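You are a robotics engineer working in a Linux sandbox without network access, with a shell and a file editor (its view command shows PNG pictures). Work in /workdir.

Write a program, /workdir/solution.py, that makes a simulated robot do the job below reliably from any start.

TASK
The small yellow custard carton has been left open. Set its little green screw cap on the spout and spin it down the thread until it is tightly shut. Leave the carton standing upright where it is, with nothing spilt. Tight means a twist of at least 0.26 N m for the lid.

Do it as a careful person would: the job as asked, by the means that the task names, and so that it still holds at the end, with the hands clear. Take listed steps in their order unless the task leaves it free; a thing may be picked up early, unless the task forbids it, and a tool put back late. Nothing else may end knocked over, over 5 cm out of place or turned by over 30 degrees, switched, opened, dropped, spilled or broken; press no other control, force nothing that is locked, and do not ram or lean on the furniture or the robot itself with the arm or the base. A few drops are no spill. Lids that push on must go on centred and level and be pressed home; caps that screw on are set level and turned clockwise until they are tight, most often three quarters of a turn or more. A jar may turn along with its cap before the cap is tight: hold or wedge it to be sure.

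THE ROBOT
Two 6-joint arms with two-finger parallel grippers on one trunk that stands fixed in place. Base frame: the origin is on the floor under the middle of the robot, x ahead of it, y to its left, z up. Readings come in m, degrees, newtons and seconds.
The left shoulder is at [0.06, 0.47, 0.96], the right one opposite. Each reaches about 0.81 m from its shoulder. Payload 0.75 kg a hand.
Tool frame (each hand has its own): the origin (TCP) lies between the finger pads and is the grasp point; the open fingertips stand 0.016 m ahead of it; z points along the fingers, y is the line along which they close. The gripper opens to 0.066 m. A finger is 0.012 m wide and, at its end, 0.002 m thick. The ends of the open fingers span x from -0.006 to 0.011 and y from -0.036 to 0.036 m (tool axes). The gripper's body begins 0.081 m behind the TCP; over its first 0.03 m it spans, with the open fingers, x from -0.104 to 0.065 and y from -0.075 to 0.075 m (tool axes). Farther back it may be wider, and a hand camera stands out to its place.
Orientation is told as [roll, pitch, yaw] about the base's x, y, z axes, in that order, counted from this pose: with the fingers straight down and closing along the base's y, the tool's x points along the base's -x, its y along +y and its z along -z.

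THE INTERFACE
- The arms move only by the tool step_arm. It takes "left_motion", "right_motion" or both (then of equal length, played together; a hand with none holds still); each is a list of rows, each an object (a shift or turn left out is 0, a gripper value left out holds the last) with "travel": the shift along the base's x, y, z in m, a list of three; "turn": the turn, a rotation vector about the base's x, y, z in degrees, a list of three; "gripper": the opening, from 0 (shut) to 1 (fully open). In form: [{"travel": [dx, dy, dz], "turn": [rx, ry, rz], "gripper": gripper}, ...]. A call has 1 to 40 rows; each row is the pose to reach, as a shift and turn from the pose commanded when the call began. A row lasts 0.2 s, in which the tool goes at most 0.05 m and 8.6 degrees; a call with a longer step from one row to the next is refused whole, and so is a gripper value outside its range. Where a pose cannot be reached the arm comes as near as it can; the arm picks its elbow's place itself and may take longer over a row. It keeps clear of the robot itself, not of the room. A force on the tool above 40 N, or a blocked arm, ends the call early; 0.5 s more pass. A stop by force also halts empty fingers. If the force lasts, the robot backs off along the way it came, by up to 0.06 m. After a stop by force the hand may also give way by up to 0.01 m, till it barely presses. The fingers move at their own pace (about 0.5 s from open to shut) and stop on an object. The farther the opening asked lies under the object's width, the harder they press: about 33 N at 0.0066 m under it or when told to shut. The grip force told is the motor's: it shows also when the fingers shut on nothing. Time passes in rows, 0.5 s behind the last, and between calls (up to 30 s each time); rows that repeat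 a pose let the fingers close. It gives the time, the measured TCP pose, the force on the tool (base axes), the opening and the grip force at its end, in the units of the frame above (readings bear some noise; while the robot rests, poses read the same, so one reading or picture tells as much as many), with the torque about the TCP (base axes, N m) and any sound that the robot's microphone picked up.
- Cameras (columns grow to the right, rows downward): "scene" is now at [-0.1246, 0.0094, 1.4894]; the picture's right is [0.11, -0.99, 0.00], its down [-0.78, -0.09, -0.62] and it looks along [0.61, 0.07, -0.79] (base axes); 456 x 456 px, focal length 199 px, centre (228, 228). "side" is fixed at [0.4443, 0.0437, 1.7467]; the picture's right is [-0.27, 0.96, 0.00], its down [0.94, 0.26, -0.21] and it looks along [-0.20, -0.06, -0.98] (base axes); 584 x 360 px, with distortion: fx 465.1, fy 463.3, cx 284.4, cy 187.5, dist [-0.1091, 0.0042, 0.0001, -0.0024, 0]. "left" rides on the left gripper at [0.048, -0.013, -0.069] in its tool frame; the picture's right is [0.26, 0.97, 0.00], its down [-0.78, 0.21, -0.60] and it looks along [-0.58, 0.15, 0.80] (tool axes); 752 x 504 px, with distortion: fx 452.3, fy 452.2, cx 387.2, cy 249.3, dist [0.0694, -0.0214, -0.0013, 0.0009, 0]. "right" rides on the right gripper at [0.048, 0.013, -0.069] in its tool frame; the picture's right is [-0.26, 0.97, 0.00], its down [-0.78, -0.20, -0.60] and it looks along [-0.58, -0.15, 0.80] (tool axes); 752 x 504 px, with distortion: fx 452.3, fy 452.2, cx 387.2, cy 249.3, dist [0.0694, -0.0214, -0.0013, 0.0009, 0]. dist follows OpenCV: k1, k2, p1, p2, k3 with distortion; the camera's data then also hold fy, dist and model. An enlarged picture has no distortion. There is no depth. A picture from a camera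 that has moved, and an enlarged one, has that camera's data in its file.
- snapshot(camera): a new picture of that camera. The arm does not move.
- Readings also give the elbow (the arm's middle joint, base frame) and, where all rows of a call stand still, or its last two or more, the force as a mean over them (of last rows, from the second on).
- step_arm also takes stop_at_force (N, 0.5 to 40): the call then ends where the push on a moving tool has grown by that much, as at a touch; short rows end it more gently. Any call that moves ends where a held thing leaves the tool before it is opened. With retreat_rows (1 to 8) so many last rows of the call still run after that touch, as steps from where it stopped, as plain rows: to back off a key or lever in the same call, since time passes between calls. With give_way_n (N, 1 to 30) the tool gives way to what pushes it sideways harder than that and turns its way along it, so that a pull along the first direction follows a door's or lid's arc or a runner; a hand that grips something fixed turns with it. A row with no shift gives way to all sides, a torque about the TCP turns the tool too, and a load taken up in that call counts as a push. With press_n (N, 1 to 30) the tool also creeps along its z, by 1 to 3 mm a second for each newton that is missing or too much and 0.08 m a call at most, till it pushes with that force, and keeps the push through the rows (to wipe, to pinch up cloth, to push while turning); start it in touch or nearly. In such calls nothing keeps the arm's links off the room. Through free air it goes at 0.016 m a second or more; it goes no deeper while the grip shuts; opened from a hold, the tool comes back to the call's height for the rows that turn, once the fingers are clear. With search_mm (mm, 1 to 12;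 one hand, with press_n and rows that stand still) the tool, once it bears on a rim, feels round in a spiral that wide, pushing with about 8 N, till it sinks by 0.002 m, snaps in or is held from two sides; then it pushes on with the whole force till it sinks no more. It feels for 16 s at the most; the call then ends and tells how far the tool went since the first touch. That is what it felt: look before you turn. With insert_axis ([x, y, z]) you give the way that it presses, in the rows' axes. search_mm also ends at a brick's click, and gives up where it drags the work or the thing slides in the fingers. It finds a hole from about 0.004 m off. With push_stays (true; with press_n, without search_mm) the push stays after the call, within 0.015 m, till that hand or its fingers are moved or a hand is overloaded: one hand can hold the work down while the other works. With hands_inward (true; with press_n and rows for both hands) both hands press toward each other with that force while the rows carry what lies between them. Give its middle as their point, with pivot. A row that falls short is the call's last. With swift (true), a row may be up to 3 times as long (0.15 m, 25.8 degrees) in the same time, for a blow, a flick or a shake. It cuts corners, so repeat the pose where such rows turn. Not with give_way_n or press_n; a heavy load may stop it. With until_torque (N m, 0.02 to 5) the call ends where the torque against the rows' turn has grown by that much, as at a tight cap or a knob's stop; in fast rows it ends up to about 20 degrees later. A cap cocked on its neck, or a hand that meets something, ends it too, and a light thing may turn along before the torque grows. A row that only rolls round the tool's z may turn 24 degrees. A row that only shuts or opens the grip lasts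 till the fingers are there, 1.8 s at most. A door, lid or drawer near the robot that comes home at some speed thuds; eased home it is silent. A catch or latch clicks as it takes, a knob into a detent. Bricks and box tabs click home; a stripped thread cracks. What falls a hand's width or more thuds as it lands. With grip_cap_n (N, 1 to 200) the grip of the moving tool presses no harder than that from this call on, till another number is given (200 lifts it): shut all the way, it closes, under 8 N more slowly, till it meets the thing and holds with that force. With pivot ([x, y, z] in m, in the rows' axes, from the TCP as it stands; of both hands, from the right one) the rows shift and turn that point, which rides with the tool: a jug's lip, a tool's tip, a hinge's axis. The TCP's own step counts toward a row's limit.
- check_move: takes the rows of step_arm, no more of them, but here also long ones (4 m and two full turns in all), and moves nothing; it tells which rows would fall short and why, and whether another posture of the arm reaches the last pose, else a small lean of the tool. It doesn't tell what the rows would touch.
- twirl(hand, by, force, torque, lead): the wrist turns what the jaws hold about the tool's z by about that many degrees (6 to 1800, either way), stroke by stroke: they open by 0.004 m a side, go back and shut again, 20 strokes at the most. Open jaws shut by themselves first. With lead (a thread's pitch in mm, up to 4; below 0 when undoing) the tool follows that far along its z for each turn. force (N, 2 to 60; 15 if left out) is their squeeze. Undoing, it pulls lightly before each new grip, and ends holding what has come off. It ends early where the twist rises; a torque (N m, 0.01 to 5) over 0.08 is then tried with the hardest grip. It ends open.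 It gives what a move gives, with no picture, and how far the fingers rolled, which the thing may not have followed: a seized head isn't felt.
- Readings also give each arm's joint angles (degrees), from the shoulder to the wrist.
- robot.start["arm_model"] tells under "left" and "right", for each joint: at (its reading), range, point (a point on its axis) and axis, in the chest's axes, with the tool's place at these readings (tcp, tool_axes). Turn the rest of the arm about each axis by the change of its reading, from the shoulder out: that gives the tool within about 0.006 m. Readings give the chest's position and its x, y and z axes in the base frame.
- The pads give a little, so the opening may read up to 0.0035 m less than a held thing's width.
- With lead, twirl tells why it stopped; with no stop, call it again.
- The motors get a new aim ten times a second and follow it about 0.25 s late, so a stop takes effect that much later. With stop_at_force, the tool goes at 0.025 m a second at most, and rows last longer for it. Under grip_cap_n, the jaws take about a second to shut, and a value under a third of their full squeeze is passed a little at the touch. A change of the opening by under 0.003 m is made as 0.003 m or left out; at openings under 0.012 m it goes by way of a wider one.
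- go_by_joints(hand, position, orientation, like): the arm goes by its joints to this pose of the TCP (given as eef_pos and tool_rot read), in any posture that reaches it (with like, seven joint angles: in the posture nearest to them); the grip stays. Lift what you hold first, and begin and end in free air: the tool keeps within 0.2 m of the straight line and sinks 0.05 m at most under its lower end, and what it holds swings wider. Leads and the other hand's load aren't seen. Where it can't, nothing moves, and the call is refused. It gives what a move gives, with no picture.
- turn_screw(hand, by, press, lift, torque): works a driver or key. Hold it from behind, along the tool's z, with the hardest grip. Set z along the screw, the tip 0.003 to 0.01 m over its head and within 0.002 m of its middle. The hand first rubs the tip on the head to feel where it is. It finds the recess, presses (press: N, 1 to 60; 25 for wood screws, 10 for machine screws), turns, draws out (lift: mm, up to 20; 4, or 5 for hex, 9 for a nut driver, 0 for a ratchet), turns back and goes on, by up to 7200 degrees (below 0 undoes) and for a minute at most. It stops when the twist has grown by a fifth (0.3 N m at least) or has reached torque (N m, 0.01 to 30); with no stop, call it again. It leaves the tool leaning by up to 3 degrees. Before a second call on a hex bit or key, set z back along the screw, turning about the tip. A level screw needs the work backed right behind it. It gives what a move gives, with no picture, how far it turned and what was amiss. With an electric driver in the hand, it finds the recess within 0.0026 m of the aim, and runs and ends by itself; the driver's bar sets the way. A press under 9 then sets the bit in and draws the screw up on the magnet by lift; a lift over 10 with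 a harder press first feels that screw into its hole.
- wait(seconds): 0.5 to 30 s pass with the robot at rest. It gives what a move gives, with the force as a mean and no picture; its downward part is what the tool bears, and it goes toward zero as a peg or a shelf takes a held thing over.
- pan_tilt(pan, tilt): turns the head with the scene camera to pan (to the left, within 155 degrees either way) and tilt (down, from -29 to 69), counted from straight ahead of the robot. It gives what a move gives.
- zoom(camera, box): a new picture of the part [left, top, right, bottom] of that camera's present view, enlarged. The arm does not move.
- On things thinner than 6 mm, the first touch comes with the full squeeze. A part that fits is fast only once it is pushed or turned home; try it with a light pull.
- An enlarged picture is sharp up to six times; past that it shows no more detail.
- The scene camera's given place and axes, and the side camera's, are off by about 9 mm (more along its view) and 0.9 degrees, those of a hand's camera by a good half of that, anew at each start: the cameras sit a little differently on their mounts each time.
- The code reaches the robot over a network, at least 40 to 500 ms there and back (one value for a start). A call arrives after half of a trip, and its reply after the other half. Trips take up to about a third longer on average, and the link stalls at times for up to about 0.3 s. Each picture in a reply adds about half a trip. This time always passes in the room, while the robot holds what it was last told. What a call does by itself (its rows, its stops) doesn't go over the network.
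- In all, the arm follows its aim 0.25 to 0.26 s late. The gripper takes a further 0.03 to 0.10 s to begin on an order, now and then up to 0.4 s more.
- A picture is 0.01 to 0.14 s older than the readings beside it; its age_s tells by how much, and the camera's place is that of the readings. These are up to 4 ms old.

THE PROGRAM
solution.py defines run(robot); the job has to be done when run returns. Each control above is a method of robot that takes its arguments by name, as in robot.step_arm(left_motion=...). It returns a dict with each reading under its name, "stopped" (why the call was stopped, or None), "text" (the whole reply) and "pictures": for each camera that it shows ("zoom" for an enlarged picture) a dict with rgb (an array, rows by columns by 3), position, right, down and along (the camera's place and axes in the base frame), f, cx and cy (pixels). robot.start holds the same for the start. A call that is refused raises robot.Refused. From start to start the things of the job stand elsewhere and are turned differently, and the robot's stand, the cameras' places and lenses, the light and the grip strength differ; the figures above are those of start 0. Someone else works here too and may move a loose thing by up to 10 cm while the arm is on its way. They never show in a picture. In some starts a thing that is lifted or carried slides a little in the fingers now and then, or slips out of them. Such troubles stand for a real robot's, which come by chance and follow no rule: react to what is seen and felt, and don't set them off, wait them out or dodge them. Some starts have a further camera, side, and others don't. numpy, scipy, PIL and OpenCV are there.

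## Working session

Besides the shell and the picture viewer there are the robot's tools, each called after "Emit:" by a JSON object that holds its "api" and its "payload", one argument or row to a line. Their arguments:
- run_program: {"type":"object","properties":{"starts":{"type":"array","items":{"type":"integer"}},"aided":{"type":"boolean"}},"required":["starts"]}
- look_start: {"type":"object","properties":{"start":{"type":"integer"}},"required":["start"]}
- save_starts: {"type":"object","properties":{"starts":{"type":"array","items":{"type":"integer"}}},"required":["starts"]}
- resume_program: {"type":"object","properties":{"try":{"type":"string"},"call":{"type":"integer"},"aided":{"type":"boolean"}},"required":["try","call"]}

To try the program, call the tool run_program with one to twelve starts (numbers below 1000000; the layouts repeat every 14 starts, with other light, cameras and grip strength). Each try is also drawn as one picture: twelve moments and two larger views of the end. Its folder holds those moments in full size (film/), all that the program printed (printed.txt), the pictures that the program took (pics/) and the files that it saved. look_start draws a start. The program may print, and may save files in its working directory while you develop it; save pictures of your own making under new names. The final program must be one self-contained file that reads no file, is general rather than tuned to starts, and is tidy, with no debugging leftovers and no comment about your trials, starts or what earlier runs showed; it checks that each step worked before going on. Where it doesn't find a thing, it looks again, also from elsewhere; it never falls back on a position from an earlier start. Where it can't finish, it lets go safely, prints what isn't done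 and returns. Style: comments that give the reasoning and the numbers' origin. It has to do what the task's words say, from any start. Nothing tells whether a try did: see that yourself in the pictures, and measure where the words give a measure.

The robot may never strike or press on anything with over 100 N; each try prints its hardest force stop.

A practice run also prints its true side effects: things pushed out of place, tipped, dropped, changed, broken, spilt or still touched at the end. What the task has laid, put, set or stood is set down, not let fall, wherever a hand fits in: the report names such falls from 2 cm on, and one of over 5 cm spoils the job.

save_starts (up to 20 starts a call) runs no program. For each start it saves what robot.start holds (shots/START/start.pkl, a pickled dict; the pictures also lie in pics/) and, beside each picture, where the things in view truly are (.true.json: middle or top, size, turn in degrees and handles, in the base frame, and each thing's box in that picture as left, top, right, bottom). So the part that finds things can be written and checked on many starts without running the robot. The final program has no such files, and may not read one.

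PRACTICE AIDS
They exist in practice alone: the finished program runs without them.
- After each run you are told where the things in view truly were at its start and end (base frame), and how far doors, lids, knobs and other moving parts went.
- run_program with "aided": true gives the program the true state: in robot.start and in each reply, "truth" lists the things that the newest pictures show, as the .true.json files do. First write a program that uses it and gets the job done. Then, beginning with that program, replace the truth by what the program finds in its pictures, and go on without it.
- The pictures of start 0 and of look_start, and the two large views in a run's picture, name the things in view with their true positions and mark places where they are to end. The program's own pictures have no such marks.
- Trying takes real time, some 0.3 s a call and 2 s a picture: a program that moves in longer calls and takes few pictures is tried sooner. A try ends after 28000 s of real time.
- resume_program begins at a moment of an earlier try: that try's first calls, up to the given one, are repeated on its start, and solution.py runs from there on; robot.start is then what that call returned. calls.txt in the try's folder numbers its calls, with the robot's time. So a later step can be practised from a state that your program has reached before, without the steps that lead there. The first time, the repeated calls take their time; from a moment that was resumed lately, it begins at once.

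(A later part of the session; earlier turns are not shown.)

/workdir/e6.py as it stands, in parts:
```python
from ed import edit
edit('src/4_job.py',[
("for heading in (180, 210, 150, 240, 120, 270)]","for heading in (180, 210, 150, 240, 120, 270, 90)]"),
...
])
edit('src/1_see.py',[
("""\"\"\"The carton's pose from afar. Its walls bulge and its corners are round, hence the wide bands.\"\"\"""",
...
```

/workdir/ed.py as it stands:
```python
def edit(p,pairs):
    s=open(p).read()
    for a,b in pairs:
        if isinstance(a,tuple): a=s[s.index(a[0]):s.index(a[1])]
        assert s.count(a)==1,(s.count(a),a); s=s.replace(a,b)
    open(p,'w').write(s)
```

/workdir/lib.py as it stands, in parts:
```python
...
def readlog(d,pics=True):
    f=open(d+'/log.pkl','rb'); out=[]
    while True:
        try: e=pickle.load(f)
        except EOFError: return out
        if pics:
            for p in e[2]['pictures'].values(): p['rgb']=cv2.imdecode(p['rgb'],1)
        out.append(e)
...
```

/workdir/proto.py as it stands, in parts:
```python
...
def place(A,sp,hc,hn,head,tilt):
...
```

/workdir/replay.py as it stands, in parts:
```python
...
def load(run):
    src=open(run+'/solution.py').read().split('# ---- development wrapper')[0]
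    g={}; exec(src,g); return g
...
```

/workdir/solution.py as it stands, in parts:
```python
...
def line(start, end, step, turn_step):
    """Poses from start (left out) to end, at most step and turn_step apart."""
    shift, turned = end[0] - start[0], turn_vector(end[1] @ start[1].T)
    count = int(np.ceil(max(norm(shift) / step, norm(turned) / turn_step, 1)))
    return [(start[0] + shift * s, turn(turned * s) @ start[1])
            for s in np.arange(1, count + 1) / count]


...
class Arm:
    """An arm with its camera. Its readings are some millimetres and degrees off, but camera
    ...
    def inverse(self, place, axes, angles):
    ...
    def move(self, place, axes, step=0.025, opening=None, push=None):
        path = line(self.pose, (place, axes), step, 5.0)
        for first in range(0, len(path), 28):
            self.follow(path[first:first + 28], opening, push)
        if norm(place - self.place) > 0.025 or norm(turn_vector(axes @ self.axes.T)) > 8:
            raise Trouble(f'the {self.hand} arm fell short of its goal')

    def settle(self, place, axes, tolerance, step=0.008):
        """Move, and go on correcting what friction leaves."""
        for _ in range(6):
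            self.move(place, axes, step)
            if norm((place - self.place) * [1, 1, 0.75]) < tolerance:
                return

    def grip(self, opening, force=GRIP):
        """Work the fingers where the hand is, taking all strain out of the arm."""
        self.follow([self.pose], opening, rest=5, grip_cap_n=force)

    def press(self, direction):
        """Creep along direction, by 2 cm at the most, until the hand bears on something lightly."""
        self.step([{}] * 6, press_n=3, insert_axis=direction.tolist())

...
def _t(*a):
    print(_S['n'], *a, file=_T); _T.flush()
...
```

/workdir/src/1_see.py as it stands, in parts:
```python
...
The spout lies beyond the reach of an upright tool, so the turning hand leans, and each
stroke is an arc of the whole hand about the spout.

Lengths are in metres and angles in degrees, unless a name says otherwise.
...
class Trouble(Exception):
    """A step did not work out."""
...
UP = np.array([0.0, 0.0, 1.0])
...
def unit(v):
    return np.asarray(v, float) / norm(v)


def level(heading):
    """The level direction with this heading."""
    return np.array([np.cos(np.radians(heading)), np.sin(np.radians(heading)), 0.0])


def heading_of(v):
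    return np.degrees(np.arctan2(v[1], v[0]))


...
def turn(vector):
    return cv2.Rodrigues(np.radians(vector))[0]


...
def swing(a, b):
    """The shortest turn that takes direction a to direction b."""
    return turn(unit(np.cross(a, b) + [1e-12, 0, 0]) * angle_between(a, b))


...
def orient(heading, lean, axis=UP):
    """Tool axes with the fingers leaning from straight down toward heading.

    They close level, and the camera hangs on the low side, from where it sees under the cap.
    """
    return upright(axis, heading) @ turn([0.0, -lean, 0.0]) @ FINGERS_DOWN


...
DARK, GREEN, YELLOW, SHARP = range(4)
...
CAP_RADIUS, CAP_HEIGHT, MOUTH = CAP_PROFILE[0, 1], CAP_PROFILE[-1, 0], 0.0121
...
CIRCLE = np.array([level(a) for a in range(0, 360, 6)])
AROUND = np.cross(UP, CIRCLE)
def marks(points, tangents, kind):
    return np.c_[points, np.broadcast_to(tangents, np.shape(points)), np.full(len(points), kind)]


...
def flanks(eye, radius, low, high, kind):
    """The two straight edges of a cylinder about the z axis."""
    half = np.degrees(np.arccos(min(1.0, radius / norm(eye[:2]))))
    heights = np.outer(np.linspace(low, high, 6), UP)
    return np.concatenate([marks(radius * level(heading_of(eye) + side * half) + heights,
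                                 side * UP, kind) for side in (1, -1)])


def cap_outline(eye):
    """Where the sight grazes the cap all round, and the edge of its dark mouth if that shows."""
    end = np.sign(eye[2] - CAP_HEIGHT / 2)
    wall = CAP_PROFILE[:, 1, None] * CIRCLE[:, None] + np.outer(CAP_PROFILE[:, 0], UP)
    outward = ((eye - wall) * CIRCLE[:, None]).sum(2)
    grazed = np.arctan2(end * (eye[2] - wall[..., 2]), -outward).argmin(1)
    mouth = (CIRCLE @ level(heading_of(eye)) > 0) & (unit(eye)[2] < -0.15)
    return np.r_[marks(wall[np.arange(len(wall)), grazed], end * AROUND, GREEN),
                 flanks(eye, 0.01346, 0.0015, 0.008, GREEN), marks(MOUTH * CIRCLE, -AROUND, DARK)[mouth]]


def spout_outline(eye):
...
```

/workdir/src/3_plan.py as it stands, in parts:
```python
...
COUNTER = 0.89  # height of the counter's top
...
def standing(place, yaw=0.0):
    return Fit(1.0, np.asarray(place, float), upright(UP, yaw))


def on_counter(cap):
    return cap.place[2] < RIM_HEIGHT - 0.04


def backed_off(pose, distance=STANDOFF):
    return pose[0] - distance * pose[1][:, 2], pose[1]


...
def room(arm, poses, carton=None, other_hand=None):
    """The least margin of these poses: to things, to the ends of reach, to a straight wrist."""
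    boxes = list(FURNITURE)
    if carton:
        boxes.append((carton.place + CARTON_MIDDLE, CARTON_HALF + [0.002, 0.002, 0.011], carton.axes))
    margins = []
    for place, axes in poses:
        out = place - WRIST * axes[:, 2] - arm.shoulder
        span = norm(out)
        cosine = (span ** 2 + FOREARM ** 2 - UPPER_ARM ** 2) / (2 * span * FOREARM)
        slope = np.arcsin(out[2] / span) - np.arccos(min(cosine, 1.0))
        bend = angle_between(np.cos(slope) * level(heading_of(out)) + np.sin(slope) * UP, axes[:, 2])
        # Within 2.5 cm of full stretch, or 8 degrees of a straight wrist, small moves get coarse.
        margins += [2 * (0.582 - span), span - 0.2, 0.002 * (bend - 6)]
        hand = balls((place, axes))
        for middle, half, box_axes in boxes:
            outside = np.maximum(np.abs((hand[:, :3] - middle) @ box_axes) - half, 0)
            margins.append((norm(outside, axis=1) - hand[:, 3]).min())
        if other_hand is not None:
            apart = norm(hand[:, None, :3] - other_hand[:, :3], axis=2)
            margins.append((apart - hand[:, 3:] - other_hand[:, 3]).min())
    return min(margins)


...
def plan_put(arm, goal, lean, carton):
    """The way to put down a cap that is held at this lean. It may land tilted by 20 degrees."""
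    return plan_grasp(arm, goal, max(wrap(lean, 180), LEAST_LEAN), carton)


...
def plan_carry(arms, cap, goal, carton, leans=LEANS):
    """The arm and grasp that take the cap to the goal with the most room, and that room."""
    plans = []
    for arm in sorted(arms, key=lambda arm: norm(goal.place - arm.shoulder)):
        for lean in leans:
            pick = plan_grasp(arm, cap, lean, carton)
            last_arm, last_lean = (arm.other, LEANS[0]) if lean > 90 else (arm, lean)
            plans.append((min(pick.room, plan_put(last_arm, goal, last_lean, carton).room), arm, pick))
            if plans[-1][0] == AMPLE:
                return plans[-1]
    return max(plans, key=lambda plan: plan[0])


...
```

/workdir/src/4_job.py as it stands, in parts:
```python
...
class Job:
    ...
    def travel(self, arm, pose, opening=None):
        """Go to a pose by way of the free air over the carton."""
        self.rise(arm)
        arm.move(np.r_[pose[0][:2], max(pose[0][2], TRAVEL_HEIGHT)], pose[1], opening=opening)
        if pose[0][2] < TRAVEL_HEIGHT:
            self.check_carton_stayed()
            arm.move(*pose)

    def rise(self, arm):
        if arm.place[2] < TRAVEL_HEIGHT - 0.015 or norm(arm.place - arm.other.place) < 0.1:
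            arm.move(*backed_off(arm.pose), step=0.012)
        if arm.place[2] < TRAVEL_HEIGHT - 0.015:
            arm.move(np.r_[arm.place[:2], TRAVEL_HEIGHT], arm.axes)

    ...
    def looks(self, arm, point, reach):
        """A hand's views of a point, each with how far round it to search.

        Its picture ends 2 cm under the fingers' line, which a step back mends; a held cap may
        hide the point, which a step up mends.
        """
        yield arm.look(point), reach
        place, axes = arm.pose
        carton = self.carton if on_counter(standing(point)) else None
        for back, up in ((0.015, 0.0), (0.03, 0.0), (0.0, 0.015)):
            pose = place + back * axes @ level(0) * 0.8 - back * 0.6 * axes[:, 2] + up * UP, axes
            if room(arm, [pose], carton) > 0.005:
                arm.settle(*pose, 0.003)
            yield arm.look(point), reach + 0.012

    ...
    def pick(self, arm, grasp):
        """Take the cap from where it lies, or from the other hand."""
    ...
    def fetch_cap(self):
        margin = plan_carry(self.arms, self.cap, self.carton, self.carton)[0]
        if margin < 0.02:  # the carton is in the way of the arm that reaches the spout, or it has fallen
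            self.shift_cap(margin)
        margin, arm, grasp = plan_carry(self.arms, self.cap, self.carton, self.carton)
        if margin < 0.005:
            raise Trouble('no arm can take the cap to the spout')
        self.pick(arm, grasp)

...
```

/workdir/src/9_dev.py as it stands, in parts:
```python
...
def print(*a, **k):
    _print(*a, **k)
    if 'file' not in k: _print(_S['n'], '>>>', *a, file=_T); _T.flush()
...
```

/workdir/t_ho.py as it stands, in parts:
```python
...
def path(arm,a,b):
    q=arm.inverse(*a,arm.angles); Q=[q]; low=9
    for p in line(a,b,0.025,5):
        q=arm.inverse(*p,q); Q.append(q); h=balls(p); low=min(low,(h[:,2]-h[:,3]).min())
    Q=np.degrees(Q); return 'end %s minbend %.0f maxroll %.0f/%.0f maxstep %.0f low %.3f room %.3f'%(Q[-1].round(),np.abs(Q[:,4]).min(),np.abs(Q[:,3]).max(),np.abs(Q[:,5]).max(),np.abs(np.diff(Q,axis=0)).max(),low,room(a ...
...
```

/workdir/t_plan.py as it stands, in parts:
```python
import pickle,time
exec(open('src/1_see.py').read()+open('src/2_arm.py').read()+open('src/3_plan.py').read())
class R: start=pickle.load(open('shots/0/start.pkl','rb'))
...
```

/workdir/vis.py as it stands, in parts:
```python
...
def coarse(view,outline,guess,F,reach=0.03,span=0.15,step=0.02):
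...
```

```bash
cd /workdir && cat exp032.py; echo ------; cat exp.sh build.sh; echo -----; cat scenario.txt; echo -----; cat src/9_dev.py; echo ----; cat ed.py; cat show.py; cat near.py; ls runs | tail -20
```

```text
# ---- fault injection (practice only)
_LAY=[(.43,.09),(.527,-.032),(.439,.1),(.453,.124),(.473,.087),(.437,.167),(.485,.07),(.393,.188),(.426,.192),(.544,.113),(.448,.122),(.408,.185),(.405,.054),(.528,.161)]
_run2=run
def run(robot):
    c=_lib.thing(robot.start,'custard carton')['centre']
    lay=int(np.argmin([np.hypot(c[0]-x,c[1]-y) for x,y in _LAY]))
    todo=list(eval(open('/workdir/scenario.txt').read()).get(lay,[]))
    _t('scenario',lay,todo)
    def drop(arm,sc):
        _t('INJECT',sc); arm.grip(0.7); robot.wait(seconds=2); arm.grip(0.7); raise Trouble('(injected %s) the cap left the tool'%(sc,))
    sv=Job.seat_cap
    def seat_cap(self):
        arm=self.carrier
        if not todo: return sv(self)
        sc=todo.pop(0)
        if sc[0]=='flip':   # x, y
            self.park(arm); arm.move(arm.place+0.05*UP,arm.axes)
            pose=plan_handover(arm,215)[1]; arm.move(*pose)
            ax=swing(pose[1]@self.held[1],-UP); ax=turn(turn_vector(ax)*0.5)@pose[1]
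            arm.move(np.array([sc[1],sc[2],1.17]),ax); arm.move(np.array([sc[1],sc[2],1.09]),ax)
            _t('INJECT',sc); arm.grip(0.7); arm.move(np.array([sc[1],sc[2],1.17]),ax); arm.move(*backed_off(pose)); raise Trouble('(injected %s)'%(sc,))
        if sc[0]=='side':   # x, y, heading aside
            spot=standing([sc[1],sc[2],COUNTER]); h=heading_of(spot.place-arm.shoulder)+sc[3]; axes=orient(h,self.lean-85)
            self.travel(arm,(spot.place+0.07*UP,axes)); arm.settle(spot.place+0.045*UP,axes,0.003); drop(arm,sc)
        if sc[0]=='spout':  # offset heading, offset, height
            spout=self.carton; heading=plan_grasp(arm,spout,self.lean).heading
            self.travel(arm,backed_off(self.carrying_pose(spout,0.0,heading)))
            spout=self.see_spout(spout,0.035); arm.move(*self.carrying_pose(spout,0.016),step=0.012); spout=self.see_spout(spout,0.012)
            arm.settle(*self.carrying_pose(spout._replace(place=spout.place+sc[2]*level(sc[1])),sc[3]),0.0015); drop(arm,sc)
    Job.seat_cap=seat_cap
    job=Job(_Log(robot))
    def work():
        if min(arm.calibration for arm in job.arms) < SURE: job.get_ready()
        job.put_cap_on(); job.clear_away()
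    print('done' if job.attempt(work,len(todo)+4) else 'FAILED')
------
#!/bin/bash
# solution.py = library + experiment file
cd /workdir; cat src/[1-4]_*.py src/9_dev.py $1 > solution.py; python3 -m py_compile solution.py
#!/bin/bash
cd /workdir
if [ "$1" = final ]; then cat src/[1-4]_*.py > solution.py; else cat src/[1-4]_*.py src/9_dev.py > solution.py; fi
python3 -m py_compile solution.py && wc -l solution.py
-----
{5:[('flip',0.40,0.0)],0:[('side',0.40,-0.08,-70)],2:[('spout',200,0.012,0.012)],3:[('spout',20,0.012,0.012)]}
-----


# ---- development wrapper
import sys, time, pickle as _pk
sys.path.insert(0, '/workdir')
import lib as _lib
np.set_printoptions(precision=1, suppress=True, linewidth=200)
_T = open('trace.txt', 'w')
_S = {'n': 0, 'truth': ''}
def _t(*a):
    print(_S['n'], *a, file=_T); _T.flush()
_print = print
def print(*a, **k):
    _print(*a, **k)
    if 'file' not in k: _print(_S['n'], '>>>', *a, file=_T); _T.flush()
class _Log(_lib.Logged):
    def _put(s, name, k, r):
        super()._put(name, k, r); _S['n'] += name != 'start'
        if r.get('truth') is not None:
            _S['truth'] = ' '.join('%s %s y%d t%d' % (x['name'][:3], np.round(np.array(x['centre']) * 1e3).astype(int), x['yaw'], x['tilt']) if x else '-' for x in (_lib.thing(r, 'lid'), _lib.thing(r, 'custard carton')))
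def _wrapfit(name):
    f = getattr(View, name)
    def g(self, *a, **k):
        _S['d'] = _S.get('d', 0) + 1
        r = f(self, *a, **k); _S['d'] -= 1
        if not _S['d']:
            if name == 'carton_yaw': _t('    yaw %.0f' % r)
            else:
                fit = r if isinstance(r, Fit) else r[0]
                _t('   ', (a[0].__name__ if name == 'locate' else name)[:13], 'q%.2f' % fit.quality, fit.place * 1e3, fit.axis[:2] * 57.3, 'yaw %.0f' % fit.yaw if name in ('locate_carton', 'locate_label') else '', '' if fit is r else 'depth %.1f' % (r[1] * 1e3), _S['truth'])
        return r
    setattr(View, name, g)
for _n in ('locate', 'locate_carton', 'locate_label', 'locate_capped', 'carton_yaw'): _wrapfit(_n)
def _wraparm(name):
    f = getattr(Arm, name)
    def g(self, *a, **k):
        _S['a'] = _S.get('a', 0) + 1
        try: return f(self, *a, **k)
        finally:
            _S['a'] -= 1
            if not _S['a']:
                _t(' ', self.hand[0].upper(), name, self.place * 1e3, _lib.headtilt(self.axes).round().astype(int), ('err %s' % ((self.place - a[0]) * 1e3)) if name in ('move', 'settle') else 'gap %.1f eff %s %.2f %s' % (self.gap * 1e3, self.efforts[:5], self.efforts[5], 'tz %.2f ' % self.torque[2] + _S['truth']))
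    setattr(Arm, name, g)
for _n in ('move', 'settle', 'grip', 'press', 'go_by_joints', 'follow'): _wraparm(_n)
def _wrapjob(name):
    f = getattr(Job, name)
    def g(self, *a, **k):
        _t('==', name, *[np.round(x) if isinstance(x, (float, np.floating, int)) else getattr(x, 'hand', x) for x in a if not isinstance(x, Fit)]); return f(self, *a, **k)
    setattr(Job, name, g)
def _wrapposes():
    f = View.cap_poses
    def g(self, *a, **k):
        _S['d'] = _S.get('d', 0) + 1
        r = f(self, *a, **k); _S['d'] -= 1; seen = []
        for x in sorted(r, key=quality_of)[::-1]:
            if all(angle_between(x.axis, y.axis) > 10 for y in seen): seen.append(x)
        _t('    poses', ' | '.join('q%.2f t%d h%d' % (x.quality, angle_between(x.axis, UP), heading_of(x.axis)) for x in seen[:5]), seen[0].place * 1e3, _S['truth'])
        return r
    View.cap_poses = g
    f2 = Job.inspect_cap
    def h(self):
        f2(self); _t('    INSPECTED t%d h%d' % (angle_between(self.cap.axis, UP), heading_of(self.cap.axis)), self.cap.place * 1e3, _S['truth'])
    Job.inspect_cap = h
_wrapposes()
for _n in ('survey', 'hand_over', 'shift_cap', 'pick', 'set_down', 'seat_cap', 'turn_cap', 'hold_carton', 'put_back'): _wrapjob(_n)
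_run = run
def run(robot):
    _run(_Log(robot))

class _Stop(BaseException): pass
class _Hybrid:
    """replays the first n calls of a logged try, then goes live"""
    def __init__(s, live, tryname, n, stop=False):
        s._L = _lib.readlog('/workdir/runs/' + tryname); s._live, s._n, s._i, s._stop = live, n, 0, stop
        s.start, s.Refused = s._L[0][2], live.Refused
    def __getattr__(s, name):
        def f(**k):
            if s._i == s._n and s._stop: s._stop = False; raise _Stop
            s._i += 1
            if s._i > s._n: return getattr(s._live, name)(**k)
            n, kk, r = s._L[s._i]; assert n == name, (n, name, s._i); return r
        return f
def _job_at(robot, tryname, n):
    job = Job(_Log(_Hybrid(robot, tryname, n, True)))
    try:
        job.attempt(job.work, 8)
    except _Stop: pass
    return job
----
def edit(p,pairs):
    s=open(p).read()
    for a,b in pairs:
        if isinstance(a,tuple): a=s[s.index(a[0]):s.index(a[1])]
        assert s.count(a)==1,(s.count(a),a); s=s.replace(a,b)
    open(p,'w').write(s)
import sys,cv2,sheet,numpy as np
from replay import *
def show(run,calls,out='v/a.png',cols=2,w=700,patch=None):
    g=load(run); F=Fake(run); V=g['View']; old=V.refine; ims={}
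    def refine(self,outline,place,axes,*a,**k):
        f=old(self,outline,place,axes,*a,**k)
        if F.i in calls: ims.setdefault(F.i,[self,{}])[1][outline.__name__]=(outline,f)
        return f
    V.refine=refine; g['print']=lambda *a:None
    class Stop(BaseException): pass
    oi=V.__init__
    def init(self,*a,**k):
        if F.i>max(calls): raise Stop
        oi(self,*a,**k)
    V.__init__=init
    try: g['run'](F)
    except (Stop,IndexError): pass
    L=[]
    for i,(v,fits) in ims.items():
        im=np.clip(v.rgb[...,::-1],0,255).astype(np.uint8).copy(); im[v.hidden>0]=im[v.hidden>0]*0.8+np.array([0,0,30])
        for outline,f in fits.values():
            found,px,nr=v.lay_out(outline,f.place,f.axes); e,met,shown=v.nearest_edges(px,nr,found[:,6],max(2,round(0.4*v.pixels_per_mm(f.place))))
            for u,m,s in zip(px,met,shown):
                if s: cv2.circle(im,tuple(np.round(u).astype(int).tolist()),2,(255,255,0) if m else (0,0,255),-1)
        cv2.putText(im,str(i),(5,25),0,0.8,(0,255,255),2); L.append(im)
    sheet.sheet(L,out,cols,w)
if __name__=='__main__': show(sys.argv[1],[int(a) for a in sys.argv[2:]])
"""near-misses in traced runs"""
import re,glob,sys,numpy as np
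for f in sorted(glob.glob('runs/%s*/trace.txt'%sys.argv[1])):
    T=open(f).read().split('\n'); Q={}; tw=[]; tr=[]; hz=[]; tilt=[]; gaps=[]; seat=0; inseat=False; big=[]
    for l in T:
        m=re.search(r'(\w+) q([\d.]+) \[(.*?)\] \[(.*?)\]',l)
        if m:
            Q.setdefault(m[1],[]).append(float(m[2]))
            if m[1]=='locate_label': hz.append(round(float(m[3].split()[2])))
            if m[1]=='locate_capped' and float(m[2])>0.5: tilt.append(np.array(m[4].split(),float))
            if m[1]=='spout_outline': seat+=1
        m=re.search(r'is ([\d.]+) mm deep and takes a twist of ([\d.]+)',l)
        if m: tw.append('%s/%s'%(m[1],m[2][1:]))
        if 'Trouble' in l: tr.append(l)
        m=re.search(r'follow.*gap ([\d.]+)',l)
        if m and abs(float(m[1])-26.2)>0.8: gaps.append(float(m[1]))
        m=re.search(r'^(\d+) .*settle.*err \[(.*?)\]',l)
        if m and np.linalg.norm(np.array(m[2].split(),float))>5: big.append(m[1])
    n=int(f.split('start')[1].split('/')[0])
    print(n,'L%d'%(n%14),T[-2].split()[0],'calls; minq',{k.replace('locate_','').replace('_outline',''):(min(v),sum(q<0.5 for q in v)) for k,v in Q.items()},'spoutlooks',seat,'hz',hz,'tiltspan %.1f'%np.ptp(tilt,axis=0).max(),'gaps',gaps[::2],'bigerr',big,'\n    ',*tw[-4:],*tr)
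029_start7135
029_start7150
029_start7165
030_start112004
030_start126005
030_start140006
030_start154007
030_start168008
030_start182009
030_start28012
030_start42013
030_start56000
030_start70001
030_start84002
030_start98003
031_start126005
032_start0
032_start2
032_start3
032_start5
```

```bash
cd /workdir && grep -n -i "inject\|trouble\|==" runs/032_start0/trace.txt | head -30; tail -25 runs/032_start0/trace.txt; tail -12 runs/032_start0/calls.txt | cut -c1-300; python3 - <<'E'
import lib,numpy as np
L=lib.readlog('runs/032_start0')
for n,k,r in L[-14:]:
    print(n,r.get('left_joint angles'),r.get('left_eef_pos'),r.get('left_tool_rot'),r['text'][:300].replace('\n',' | '))
print(L[0][2]['arm_model']['left']['range'])
E
```

```text
4:4 == survey
6:6 == pick left Grasp(room=0.03, heading=np.float64(-14.565661143131841), lean=45)
20:20 >>> Trouble: the left arm fell short of its goal.
21:20 == survey
23:21 >>> Trouble: the left arm fell short of its goal.
24:21 == survey
26:22 >>> Trouble: the left arm fell short of its goal.
27:22 == survey
29:23 >>> Trouble: the left arm fell short of its goal.
30:23 == survey
32:24 >>> Trouble: the left arm fell short of its goal.
10     cap_outline q0.94 [405.6 -50.1 885. ] [1.  0.3]   lid [410 -50 895] y90 t0 cus [430  90 956] y-17 t0
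11   L settle [390.7 -44.4 916.5] [-13  44  -2] err [1.1 1.2 0.3]
12     cap_outline q0.96 [407.2 -49.4 885.7] [1.  0.6]   lid [410 -50 895] y90 t0 cus [430  90 956] y-17 t0
13   L settle [403.  -48.3 904.9] [-13  44  -2] err [ 0.5 -0.4  0.2]
14     cap_outline q0.94 [407.8 -49.  886.2] [0.7 0.7]   lid [410 -50 895] y90 t0 cus [430  90 956] y-17 t0
15   L grip [403.9 -48.1 904.9] [-13  44  -2] gap 26.0 eff [-0.4 -0.6  0.5  0.1 -0.3] 0.04 tz 0.17 lid [410 -50 896] y90 t0 cus [430  90 956] y-17 t0
16   L move [403.5 -50.  919.1] [-13  44  -2] err [-0.4 -1.9 -0.8]
17     cap_outline q1.00 [406.8 -51.1 901.1] [1.4 1. ]   lid [410 -52 910] y90 t1 cus [430  90 956] y-17 t0
18   L move [371.4 -40.2 956.4] [-13  44  -2] err [1.4 0.2 1.5]
19   L move [ 371.7  -42.  1074.4] [-13  44  -2] err [ 0.3 -1.8 -3.6]
20   L move [ 319.9   32.  1004.5] [-123  -28   -2] err [-80.1 112.  -73.5]
20 >>> Trouble: the left arm fell short of its goal.
20 == survey
21   L move [ 284.5   41.7 1013.9] [-124  -28   -7] err [-24.   30.2 -34.7]
21 >>> Trouble: the left arm fell short of its goal.
21 == survey
22   L move [ 284.3   41.  1015.6] [-123  -27   -6] err [  7.6  21.7 -42.3]
22 >>> Trouble: the left arm fell short of its goal.
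22 == survey
23   L move [ 283.2   40.2 1015.8] [-123  -27   -6] err [  6.8  21.3 -44. ]
23 >>> Trouble: the left arm fell short of its goal.
23 == survey
24   L move [ 282.2   40.  1015. ] [-123  -28   -6] err [  7.   21.8 -45. ]
24 >>> Trouble: the left arm fell short of its goal.
24 >>> FAILED
13 20.1 s step_arm
14 20.3 s zoom
15 22.5 s step_arm
16 23.7 s step_arm
17 23.9 s zoom
18 26.0 s step_arm
19 27.9 s step_arm
20 34.4 s step_arm
21 36.3 s step_arm
22 37.3 s step_arm
23 38.2 s step_arm
24 39.1 s step_arm
step_arm [67.6, 38.3, 0.0, 70.9, -45.7, 50.2, 77.3] [0.3907, -0.0444, 0.9165] [-1.5, -44.2, -13.4] clock: 18.2 | left_eef_pos: [0.3907, -0.0444, 0.9165] | left_tool_rot: [-1.5, -44.2, -13.4] | left_wrist_force: [-7.8, 17.6, 0.5] | left_wrist_torque: [0.4, -0.08, 0.24] | left_finger_gap: 0.046 | left_gripper_force: 0.0 | left_joint angles: [67.6, 38.3, 0.0, 70.9, -45.7, 50.2, 77.3] | left_elbow: [0.1491, 0.2551, 
zoom None None None 1.90 times; it has an f, cx and cy of its own
step_arm [66.5, 40.9, 0.0, 68.5, -45.5, 49.3, 76.8] [0.403, -0.0483, 0.9049] [-1.7, -44.1, -13.1] clock: 20.1 | left_eef_pos: [0.403, -0.0483, 0.9049] | left_tool_rot: [-1.7, -44.1, -13.1] | left_wrist_force: [-8.1, 14.9, 2.5] | left_wrist_torque: [0.37, -0.04, 0.32] | left_finger_gap: 0.046 | left_gripper_force: 0.0 | left_joint angles: [66.5, 40.9, 0.0, 68.5, -45.5, 49.3, 76.8] | left_elbow: [0.156, 0.2492, 1
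zoom None None None 1.90 times; it has an f, cx and cy of its own
step_arm [66.5, 40.9, 0.0, 68.6, -45.8, 49.2, 77.2] [0.4039, -0.0481, 0.9049] [-1.8, -44.4, -12.9] clock: 22.5 | left_eef_pos: [0.4039, -0.0481, 0.9049] | left_tool_rot: [-1.8, -44.4, -12.9] | left_wrist_force: [1.3, -5.1, -0.2] | left_mean force: [1.9, -5.41, 0.46] | left_wrist_torque: [0.22, -0.06, 0.17] | left_finger_gap: 0.026 | left_gripper_force: 26.5 | left_joint angles: [66.5, 40.9, 0.0, 68.6, -45.8, 49.
step_arm [66.5, 40.0, 0.0, 67.2, -44.2, 50.5, 75.1] [0.4035, -0.05, 0.9191] [-2.3, -44.2, -12.7] clock: 23.7 | left_eef_pos: [0.4035, -0.05, 0.9191] | left_tool_rot: [-2.3, -44.2, -12.7] | left_wrist_force: [0.3, -0.5, -8.3] | left_wrist_torque: [-0.35, -0.12, -0.29] | left_finger_gap: 0.026 | left_gripper_force: 27.3 | left_joint angles: [66.5, 40.0, 0.0, 67.2, -44.2, 50.5, 75.1] | left_elbow: [0.155, 0.251, 
zoom None None None 1.90 times; it has an f, cx and cy of its own
step_arm [69.5, 33.4, 0.0, 71.7, -44.1, 54.3, 75.6] [0.3714, -0.0402, 0.9564] [-1.7, -44.4, -13.2] clock: 26.0 | left_eef_pos: [0.3714, -0.0402, 0.9564] | left_tool_rot: [-1.7, -44.4, -13.2] | left_wrist_force: [8.9, -19.7, -3.1] | left_wrist_torque: [-0.32, -0.08, -0.37] | left_finger_gap: 0.026 | left_gripper_force: 26.8 | left_joint angles: [69.5, 33.4, 0.0, 71.7, -44.1, 54.3, 75.6] | left_elbow: [0.135, 0.26
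step_arm [69.5, 31.8, 0.0, 51.6, -36.6, 71.0, 60.0] [0.3717, -0.042, 1.0744] [-1.8, -44.2, -12.9] clock: 27.9 | left_eef_pos: [0.3717, -0.042, 1.0744] | left_tool_rot: [-1.8, -44.2, -12.9] | left_wrist_force: [-7.3, 22.9, -8.2] | left_wrist_torque: [-0.28, -0.23, -0.21] | left_finger_gap: 0.026 | left_gripper_force: 26.9 | left_joint angles: [69.5, 31.8, 0.0, 51.6, -36.6, 71.0, 60.0] | left_elbow: [0.133, 0.274
step_arm [67.6, 53.4, 0.0, 19.2, -26.0, 123.0, -66.0] [0.3199, 0.032, 1.0045] [-1.7, 28.0, -122.7] clock: 34.4 | left_eef_pos: [0.3199, 0.032, 1.0045] | left_tool_rot: [-1.7, 28.0, -122.7] | left_wrist_force: [1.9, 7.9, -9.0] | left_wrist_torque: [-4.59, -2.59, -2.46] | left_finger_gap: 0.026 | left_gripper_force: 26.8 | left_joint angles: [67.6, 53.4, 0.0, 19.2, -26.0, 123.0, -66.0] | left_elbow: [0.165, 0.2141
step_arm [69.5, 47.6, 0.0, 28.7, -21.6, 124.4, -61.4] [0.2845, 0.0417, 1.0139] [-6.8, 27.6, -123.5] clock: 36.3 | left_eef_pos: [0.2845, 0.0417, 1.0139] | left_tool_rot: [-6.8, 27.6, -123.5] | left_wrist_force: [8.3, -15.9, -3.1] | left_wrist_torque: [-1.92, -1.02, -0.86] | left_finger_gap: 0.026 | left_gripper_force: 27.0 | left_joint angles: [69.5, 47.6, 0.0, 28.7, -21.6, 124.4, -61.4] | left_elbow: [0.1521, 0.
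step_arm [69.5, 47.5, 0.0, 28.5, -21.5, 124.3, -61.3] [0.2843, 0.041, 1.0156] [-6.4, 27.3, -123.3] clock: 37.3 | left_eef_pos: [0.2843, 0.041, 1.0156] | left_tool_rot: [-6.4, 27.3, -123.3] | left_wrist_force: [-3.4, 18.8, -15.1] | left_wrist_torque: [-2.69, -1.35, -1.14] | left_finger_gap: 0.026 | left_gripper_force: 26.0 | left_joint angles: [69.5, 47.5, 0.0, 28.5, -21.5, 124.3, -61.3] | left_elbow: [0.1509, 0.
step_arm [69.7, 47.5, 0.0, 28.4, -21.5, 124.4, -61.2] [0.2832, 0.0402, 1.0158] [-6.3, 27.3, -123.4] clock: 38.2 | left_eef_pos: [0.2832, 0.0402, 1.0158] | left_tool_rot: [-6.3, 27.3, -123.4] | left_wrist_force: [-2.1, 13.3, -9.5] | left_wrist_torque: [-2.58, -1.14, -1.13] | left_finger_gap: 0.026 | left_gripper_force: 26.2 | left_joint angles: [69.7, 47.5, 0.0, 28.4, -21.5, 124.4, -61.2] | left_elbow: [0.1509, 0.
step_arm [69.9, 47.5, 0.0, 28.5, -21.5, 124.4, -61.0] [0.2822, 0.04, 1.015] [-6.3, 27.5, -123.3] clock: 39.1 | left_eef_pos: [0.2822, 0.04, 1.015] | left_tool_rot: [-6.3, 27.5, -123.3] | left_wrist_force: [2.5, 1.1, -2.8] | left_wrist_torque: [-2.09, -1.06, -0.93] | left_finger_gap: 0.026 | left_gripper_force: 26.8 | left_joint angles: [69.9, 47.5, 0.0, 28.5, -21.5, 124.4, -61.0] | left_elbow: [0.1502, 0.2241,
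[[-175.0, 175.0], [-104.0, 70.0], [0.0, 0.0], [2.0, 178.0], [-175.0, 175.0], [-105.0, 126.0], [-175.0, 175.0]]
```

```bash
cd /workdir && python3 - <<'E'
from ed import edit
edit('src/3_plan.py',[
("""        # Within 2.5 cm of full stretch, or 8 degrees of a straight wrist, small moves get coarse.
        margins += [2 * (0.582 - span), span - 0.2, 0.002 * (bend - 6)]
""","""        # Within 2.5 cm of full stretch, or 8 degrees of a straight wrist, small moves get coarse.
        # The wrist bends by 126 degrees at the most.
        margins += [2 * (0.582 - span), span - 0.2, 0.002 * (bend - 6), 0.004 * (122 - bend)]
"""),
('''"""The least margin of these poses: to things, to the ends of reach, to a straight wrist."""''','''"""The least margin of these poses: to things, and to the limits of arm and wrist."""'''),
("""            plans.append((min(pick.room, plan_put(last_arm, goal, last_lean, carton).room), arm, pick))
""","""            put = plan_put(last_arm, goal, last_lean, carton)
            plans.append((min(pick.room, put.room), arm, pick))
"""),
])
edit('src/4_job.py',[
("""            arm.move(*backed_off(arm.pose), step=0.012)
        if arm.place[2]""","""            with suppress(Trouble):  # where the way back ends early, the way up is left
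                arm.move(*backed_off(arm.pose), step=0.012)
        if arm.place[2]"""),
("""        carton = self.carton if on_counter(standing(point)) else None
        for back, up in ((0.015, 0.0), (0.03, 0.0), (0.0, 0.015)):
            pose = place + back * axes @ level(0) * 0.8 - back * 0.6 * axes[:, 2] + up * UP, axes
            if room(arm, [pose], carton) > 0.005:
                arm.settle(*pose, 0.003)
""","""        back = axes @ [0.8, 0.0, -0.6]  # level at the usual lean
        carton = self.carton if on_counter(standing(point)) else None
        for step in (0.015 * back, 0.03 * back, 0.015 * UP):
            if room(arm, [(place + step, axes)], carton) > 0.005:
                arm.settle(place + step, axes, 0.003)
"""),
("""        if margin < 0.02:  # the carton is in the way of the arm that reaches the spout, or it has fallen
""","""        if margin < 0.02:  # it lies behind the carton, too far off, or the wrong way up
"""),
])
edit('src/1_see.py',[
("""                 flanks(eye, 0.01346, 0.0015, 0.008, GREEN), marks(MOUTH * CIRCLE, -AROUND, DARK)[mouth]]
""","""                 flanks(eye, 0.01346, 0.0015, 0.008, GREEN),
                 marks(MOUTH * CIRCLE, -AROUND, DARK)[mouth]]
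"""),
("""stroke is an arc of the whole hand about the spout.
""","""stroke is an arc of the whole hand about the spout. A step that fails is begun anew from a
fresh look; a cap that has slid or fallen is first stood upright on the counter again.
"""),
])
edit('exp032.py',[
(("        if sc[0]=='side':","        if sc[0]=='spout':"),"""        if sc[0]=='side':   # x, y, heading aside
            spot=standing([sc[1],sc[2],COUNTER]); h=heading_of(spot.place-arm.shoulder)+sc[3]; a0=orient(h,90-self.lean)
            self.travel(arm,(np.r_[spot.place[:2],1.09],a0))
            for k in range(1,7): arm.move(np.r_[spot.place[:2],1.09],a0@turn(np.array([0,0,sc[4]*30.*k])))
            axes=arm.axes; axes=swing(axes@self.held[1],unit((axes@self.held[1])*[1,1,0]))@axes
            arm.settle(spot.place+0.045*UP,axes,0.003); arm.press(-UP); arm.press(-UP); _t('INJECT',sc); arm.grip(0.7); arm.move(*backed_off(arm.pose),step=0.01); arm.move(np.r_[spot.place[:2],1.09],axes)
            for k in range(5,-1,-1): arm.move(np.r_[spot.place[:2],1.09],a0@turn(np.array([0,0,sc[4]*30.*k])))
            raise Trouble('(injected %s)'%(sc,))
"""),
])
E
awk 'length>102 {print FILENAME": "FNR}' src/[1-4]_*.py
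./build.sh final; cat t_held.py | head -30; python3 - <<'E'
import pickle,numpy as np,sys
sys.path.insert(0,'/workdir')
from solution import *
class R: start=pickle.load(open('shots/0/start.pkl','rb'))
L,Rr=Arm(R,'left'),Arm(R,'right'); L.other,Rr.other=Rr,L
for arm in (L,Rr):
  for h in (-50,-20,10):
    h*=arm.side
    a=arm.angles
    for p in line(arm.pose,(np.array([.4,0,1.09]),orient(h,50)),0.03,5): a=arm.inverse(*p,a)
    print(arm.hand,h,np.degrees(a).round())
    b=arm.inverse(np.array([.4,0,1.09]),orient(h,50)@turn(np.array([0,0,30.])),a); print('   +30',np.degrees(b-a).round())
import lib
for s in range(14):
    st=pickle.load(open(f'shots/{s}/start.pkl','rb'))
    import json,glob
    T=json.load(open(glob.glob(f'shots/{s}/pics/*scene*.true.json')[0]))
    T=T if isinstance(T,list) else T.get('things',T)
    print(s,[(t['name'][:3],np.round(t['centre'],2).tolist()) for t in T if t['name'] in ('lid','custard carton')])
E
```

```text
1482 solution.py
import sys,json,cv2,numpy as np
g={}; exec(''.join(open('src/'+f).read() for f in ('1_see.py','2_arm.py','3_plan.py','4_job.py')),g)
np.set_printoptions(precision=1,suppress=True)
def view(f):
    d=json.load(open(f+'.json')); d['rgb']=cv2.imread(f+'.png')[...,::-1]; return g['View'](d)
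if __name__=='__main__':
  for run,ids in (('030_start126005',('017','021','026')),('031_start126005',('017','021','026','028'))):
    for i in ids:
        v=view(f'runs/{run}/pics/{i}_zoom')
        px=v.patches(g['GREEN'])[0][0]
        best=None
        for dist in (0.085,0.092,0.1):
            guess=v.eye+v.ray(px)*dist-0.005*g['UP']
            f=v.locate(g['cap_outline'],guess,g['UP'],0.008)
            if best is None or f.quality>best.quality: best=f
        print(run,i,'q%.2f'%best.quality,(best.place-v.eye)@v.axes.T*1e3,'axis in cam',best.axis@v.axes.T*57.3,'up in cam',g['UP']@v.axes.T*57.3,best.place*1e3)
left -50 [56. 14. 80. -7. 37.  9.]
   +30 [  0.  -0.   0.  -0.  -0. -30.]
left -20 [ 65.  21.  70. -40.  57.  57.]
   +30 [  0.   0.  -0.  -0.   0. -30.]
left 10 [ 69.  40.  37. -49.  90.  73.]
   +30 [  0.   0.  -0.  -0.   0. -30.]
right 50 [56. 14. 80. -7. 37.  9.]
   +30 [-0. -0.  0.  0. -0. 30.]
right 20 [ 65.  21.  70. -40.  57.  57.]
   +30 [-0. -0.  0.  0. -0. 30.]
right -10 [ 69.  40.  37. -49.  90.  73.]
   +30 [ 0. -0.  0.  0. -0. 30.]
0 [('cus', [0.43, 0.09, 0.96]), ('lid', [0.41, -0.05, 0.9])]
1 [('cus', [0.53, -0.03, 0.96]), ('lid', [0.46, -0.05, 0.9])]
2 [('cus', [0.44, 0.1, 0.96]), ('lid', [0.41, -0.05, 0.9])]
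3 [('cus', [0.45, 0.12, 0.96]), ('lid', [0.41, -0.1, 0.9])]
4 [('cus', [0.47, 0.09, 0.96]), ('lid', [0.41, -0.05, 0.9])]
5 [('cus', [0.44, 0.17, 0.96]), ('lid', [0.41, -0.1, 0.9])]
6 [('cus', [0.48, 0.07, 0.96]), ('lid', [0.41, -0.05, 0.9])]
7 [('cus', [0.39, 0.19, 0.96]), ('lid', [0.41, 0.0, 0.9])]
8 [('cus', [0.43, 0.19, 0.96]), ('lid', [0.41, -0.1, 0.9])]
9 [('cus', [0.54, 0.11, 0.96]), ('lid', [0.41, 0.05, 0.9])]
10 [('cus', [0.45, 0.12, 0.96]), ('lid', [0.46, 0.0, 0.9])]
11 [('cus', [0.41, 0.18, 0.96]), ('lid', [0.41, 0.0, 0.9])]
12 [('cus', [0.4, 0.05, 0.96]), ('lid', [0.41, -0.05, 0.9])]
13 [('cus', [0.53, 0.16, 0.96]), ('lid', [0.41, -0.1, 0.9])]
```

```bash
cd /workdir && python3 - <<'E'
from ed import edit
edit('exp032.py',[("spout.place+sc[2]*level(sc[1])","spout.place+sc[2]*level(sc[1]+self.carton.yaw)")])
open('scenario.txt','w').write(repr({0:[('side',0.40,-0.08,20,1)],1:[('flip',0.40,-0.03)],2:[('spout',0,0.004,0.002)],4:[('spout',180,0.015,0.002)],5:[('spout',0,0.025,0.001)],7:[('side',0.40,0.03,-10,1)]}))
E
./exp.sh exp032.py
```

```text
(no output)
```

Emit:
{"api": "run_program", "payload": {
  "starts": [0,1,2,4,5,7],
  "aided": true
}}

```text
start 0: the program ran to its end; ended at 187 s after 106 calls; force stops 0; side effects: none; picture: runs/033_start0/film.png
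truly, at the start (base frame, m): custard carton middle [0.43, 0.09, 0.956], turned -17.0 degrees; lid middle [0.41, -0.05, 0.895], turned 90.0 degrees; mug middle [0.609, 0.063, 1.294], turned -122.0 degrees; mug middle [0.61, 0.231, 1.294], turned -129.0 degrees; soup bowl middle [0.664, -0.107, 1.281], turned -89.0 degrees; apple middle [0.66, -0.1, 0.923], turned -170.0 degrees; apple middle [0.66, 0.1, 0.92], turned 90.0 degrees; apple middle [0.66, 0.0, 0.92], turned 140.0 degrees
truly, at the end (base frame, m): custard carton middle [0.43, 0.091, 0.956], turned -17.0 degrees; fruit bowl middle [0.55, 0.5, 0.932], turned 90.0 degrees; mug middle [0.613, 0.395, 1.294], turned -120.0 degrees; lid middle [0.43, 0.091, 1.024], turned -47.0 degrees; mug middle [0.61, 0.231, 1.294], turned -129.0 degrees; soup bowl middle [0.668, -0.308, 1.281], turned -90.0 degrees
truly, parts that move: dresser top drawer slides from 0 (shut) to 300 (open) mm: 0 at the start, 0 to 0 on the way, 0 at the end; dresser third drawer slides from 0 (shut) to 300 (open) mm: 0 at the start, 0 to 0 on the way, 0 at the end; dresser right door turns from 0 (shut) to 100 (open) degrees: 0 at the start, 0 to 0 on the way, 0 at the end
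Trouble: (injected ('side', 0.4, -0.08, 20, 1)).
The cap sits 4.7 mm deep on the spout.
done

start 1: the program ran to its end; ended at 220 s after 116 calls; force stops 0; side effects: none; picture: runs/033_start1/film.png
truly, at the start (base frame, m): custard carton middle [0.527, -0.032, 0.956], turned 173.0 degrees; lid middle [0.46, -0.05, 0.895], turned 90.0 degrees; mug middle [0.659, 0.063, 1.294], turned -122.0 degrees; mug middle [0.66, 0.232, 1.294], turned -129.0 degrees
truly, at the end (base frame, m): custard carton middle [0.527, -0.032, 0.956], turned 173.0 degrees; fruit bowl middle [0.6, 0.5, 0.932], turned 90.0 degrees; mug middle [0.663, 0.395, 1.294], turned -120.0 degrees; mug middle [0.66, 0.232, 1.294], turned -129.0 degrees
truly, parts that move: dresser top drawer slides from 0 (shut) to 300 (open) mm: 0 at the start, 0 to 0 on the way, 0 at the end; dresser third drawer slides from 0 (shut) to 300 (open) mm: 0 at the start, 0 to 0 on the way, 0 at the end
Trouble: (injected ('flip', 0.4, -0.03)).
The cap sits 4.7 mm deep on the spout.
done

start 2: the program ran to its end; ended at 105 s after 75 calls; force stops 0; side effects: none; picture: runs/033_start2/film.png
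truly, at the start (base frame, m): custard carton middle [0.439, 0.1, 0.956], turned 89.0 degrees; lid middle [0.41, -0.05, 0.895], turned 90.0 degrees; mug middle [0.609, 0.063, 1.294], turned -122.0 degrees; soup bowl middle [0.664, -0.107, 1.281], turned -89.0 degrees; fruit bowl middle [0.55, 0.5, 0.932], turned 90.0 degrees; apple middle [0.66, -0.1, 0.923], turned -170.0 degrees; apple middle [0.66, 0.0, 0.92], turned 140.0 degrees
truly, at the end (base frame, m): custard carton middle [0.438, 0.1, 0.956], turned 89.0 degrees; fruit bowl middle [0.55, 0.5, 0.932], turned 90.0 degrees; mug middle [0.613, 0.395, 1.294], turned -120.0 degrees; lid middle [0.438, 0.1, 1.024], turned 109.0 degrees; mug middle [0.61, 0.231, 1.294], turned -129.0 degrees; soup bowl middle [0.668, -0.308, 1.281], turned -90.0 degrees
truly, parts that move: dresser top drawer slides from 0 (shut) to 300 (open) mm: 0 at the start, 0 to 0 on the way, 0 at the end; dresser third drawer slides from 0 (shut) to 300 (open) mm: 0 at the start, 0 to 0 on the way, 0 at the end
Trouble: (injected ('spout', 0, 0.004, 0.002)) the cap left the tool.
The cap sits 4.7 mm deep on the spout.
done

start 4: the program ran to its end; ended at 183 s after 92 calls; force stops 0; side effects: none; picture: runs/033_start4/film.png
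truly, at the start (base frame, m): custard carton middle [0.473, 0.087, 0.956], turned -82.0 degrees; lid middle [0.41, -0.05, 0.895], turned 90.0 degrees; mug middle [0.609, 0.063, 1.294], turned -122.0 degrees; mug middle [0.61, 0.231, 1.294], turned -129.0 degrees; soup bowl middle [0.664, -0.107, 1.281], turned -89.0 degrees; apple middle [0.66, -0.1, 0.923], turned -170.0 degrees
truly, at the end (base frame, m): custard carton middle [0.472, 0.087, 0.956], turned -81.0 degrees; fruit bowl middle [0.55, 0.5, 0.932], turned 90.0 degrees; mug middle [0.613, 0.395, 1.294], turned -120.0 degrees; lid middle [0.472, 0.087, 1.024], turned 57.0 degrees; mug middle [0.61, 0.231, 1.294], turned -129.0 degrees; soup bowl middle [0.668, -0.308, 1.281], turned -90.0 degrees
truly, parts that move: dresser top drawer slides from 0 (shut) to 300 (open) mm: 0 at the start, 0 to 0 on the way, 0 at the end; dresser third drawer slides from 0 (shut) to 300 (open) mm: 0 at the start, 0 to 0 on the way, 0 at the end
Trouble: (injected ('spout', 180, 0.015, 0.002)) the cap left the tool.
The cap sits 4.7 mm deep on the spout.
done

start 5: the program ran to its end; ended at 256 s after 164 calls; force stops 1, the hardest at 40 N; side effects: none; picture: runs/033_start5/film.png
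truly, at the start (base frame, m): custard carton middle [0.437, 0.167, 0.956], turned 127.0 degrees; mug middle [0.61, 0.181, 1.294], turned -129.0 degrees; mug middle [0.613, 0.345, 1.294], turned -120.0 degrees; mug middle [0.609, 0.013, 1.294], turned -122.0 degrees; soup bowl middle [0.668, -0.358, 1.281], turned -90.0 degrees; lid middle [0.41, -0.1, 0.895], turned 90.0 degrees; fruit bowl middle [0.55, 0.45, 0.932], turned 90.0 degrees
truly, at the end (base frame, m): custard carton middle [0.436, 0.167, 0.956], turned 134.0 degrees; lid middle [0.436, 0.167, 1.024], turned 95.0 degrees; fruit bowl middle [0.555, 0.492, 0.932], turned 100.0 degrees; mug middle [0.613, 0.345, 1.294], turned -120.0 degrees; soup bowl middle [0.668, -0.358, 1.281], turned -90.0 degrees; mug middle [0.61, 0.181, 1.294], turned -129.0 degrees; cake plate middle [0.681, 0.572, 1.26], turned -81.0 degrees; dresser top drawer middle [0.482, -0.342, 0.739], slid to 0.0 (shut 0.0, open 0.3); cake plate middle [0.681, 0.572, 1.269], turned -58.0 degrees; cake plate middle [0.681, 0.572, 1.279], turned -35.0 degrees; cake plate middle [0.681, 0.572, 1.288], turned -12.0 degrees; cake plate middle [0.681, 0.572, 1.297], turned 11.0 degrees; apple middle [0.66, -0.25, 0.92], turned -120.0 degrees
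truly, parts that move: dresser top drawer slides from 0 (shut) to 300 (open) mm: 0 at the start, 0 to 0 on the way, 0 at the end; dresser third drawer slides from 0 (shut) to 300 (open) mm: 0 at the start, 0 to 0 on the way, 0 at the end
Trouble: (injected ('spout', 0, 0.025, 0.001)) the cap left the tool.
Trouble: the left arm was stopped: stopped in row 3 (left hand): the force on the tool passed its limit at 40 N (the readings are from after the stop); the commanded pose is now the measured one.
The cap sits 4.6 mm deep on the spout.
done

start 7: the program ran to its end; ended at 45 s after 34 calls; force stops 0; side effects: passata carton/cap is still touched; picture: runs/033_start7/film.png
truly, at the start (base frame, m): custard carton middle [0.393, 0.188, 0.956], turned -1.0 degrees; mug middle [0.61, 0.281, 1.294], turned -129.0 degrees; mug middle [0.613, 0.445, 1.294], turned -120.0 degrees; mug middle [0.609, 0.113, 1.294], turned -122.0 degrees; fruit bowl middle [0.55, 0.55, 0.932], turned 90.0 degrees; lid middle [0.41, 0.0, 0.895], turned 90.0 degrees; apple middle [0.66, 0.15, 0.92], turned 90.0 degrees; mug middle [0.731, 0.278, 1.294], turned -127.0 degrees; soup bowl middle [0.668, -0.258, 1.281], turned -90.0 degrees; mug middle [0.727, 0.449, 1.294], turned -126.0 degrees
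truly, at the end (base frame, m): custard carton middle [0.393, 0.188, 0.956], turned -1.0 degrees; lid middle [0.398, 0.025, 1.093], turned -119.0 degrees; mug middle [0.609, 0.113, 1.294], turned -122.0 degrees; apple middle [0.66, 0.05, 0.92], turned 140.0 degrees; apple middle [0.66, -0.05, 0.923], turned -170.0 degrees; soup bowl middle [0.664, -0.057, 1.281], turned -89.0 degrees; apple middle [0.66, 0.15, 0.92], turned 90.0 degrees; apple middle [0.66, -0.15, 0.92], turned -120.0 degrees; mug middle [0.61, 0.281, 1.294], turned -129.0 degrees; mug middle [0.729, 0.112, 1.294], turned -127.0 degrees; soup bowl middle [0.668, -0.258, 1.281], turned -90.0 degrees
truly, parts that move: dresser top drawer slides from 0 (shut) to 300 (open) mm: 0 at the start, 0 to 0 on the way, 0 at the end; dresser third drawer slides from 0 (shut) to 300 (open) mm: 0 at the start, 0 to 0 on the way, 0 at the end
Trouble: the left arm fell short of its goal.
Trouble: the left arm fell short of its goal.
Trouble: the left arm fell short of its goal.
Trouble: the left arm fell short of its goal.
Trouble: the left arm fell short of its goal.
FAILED
```

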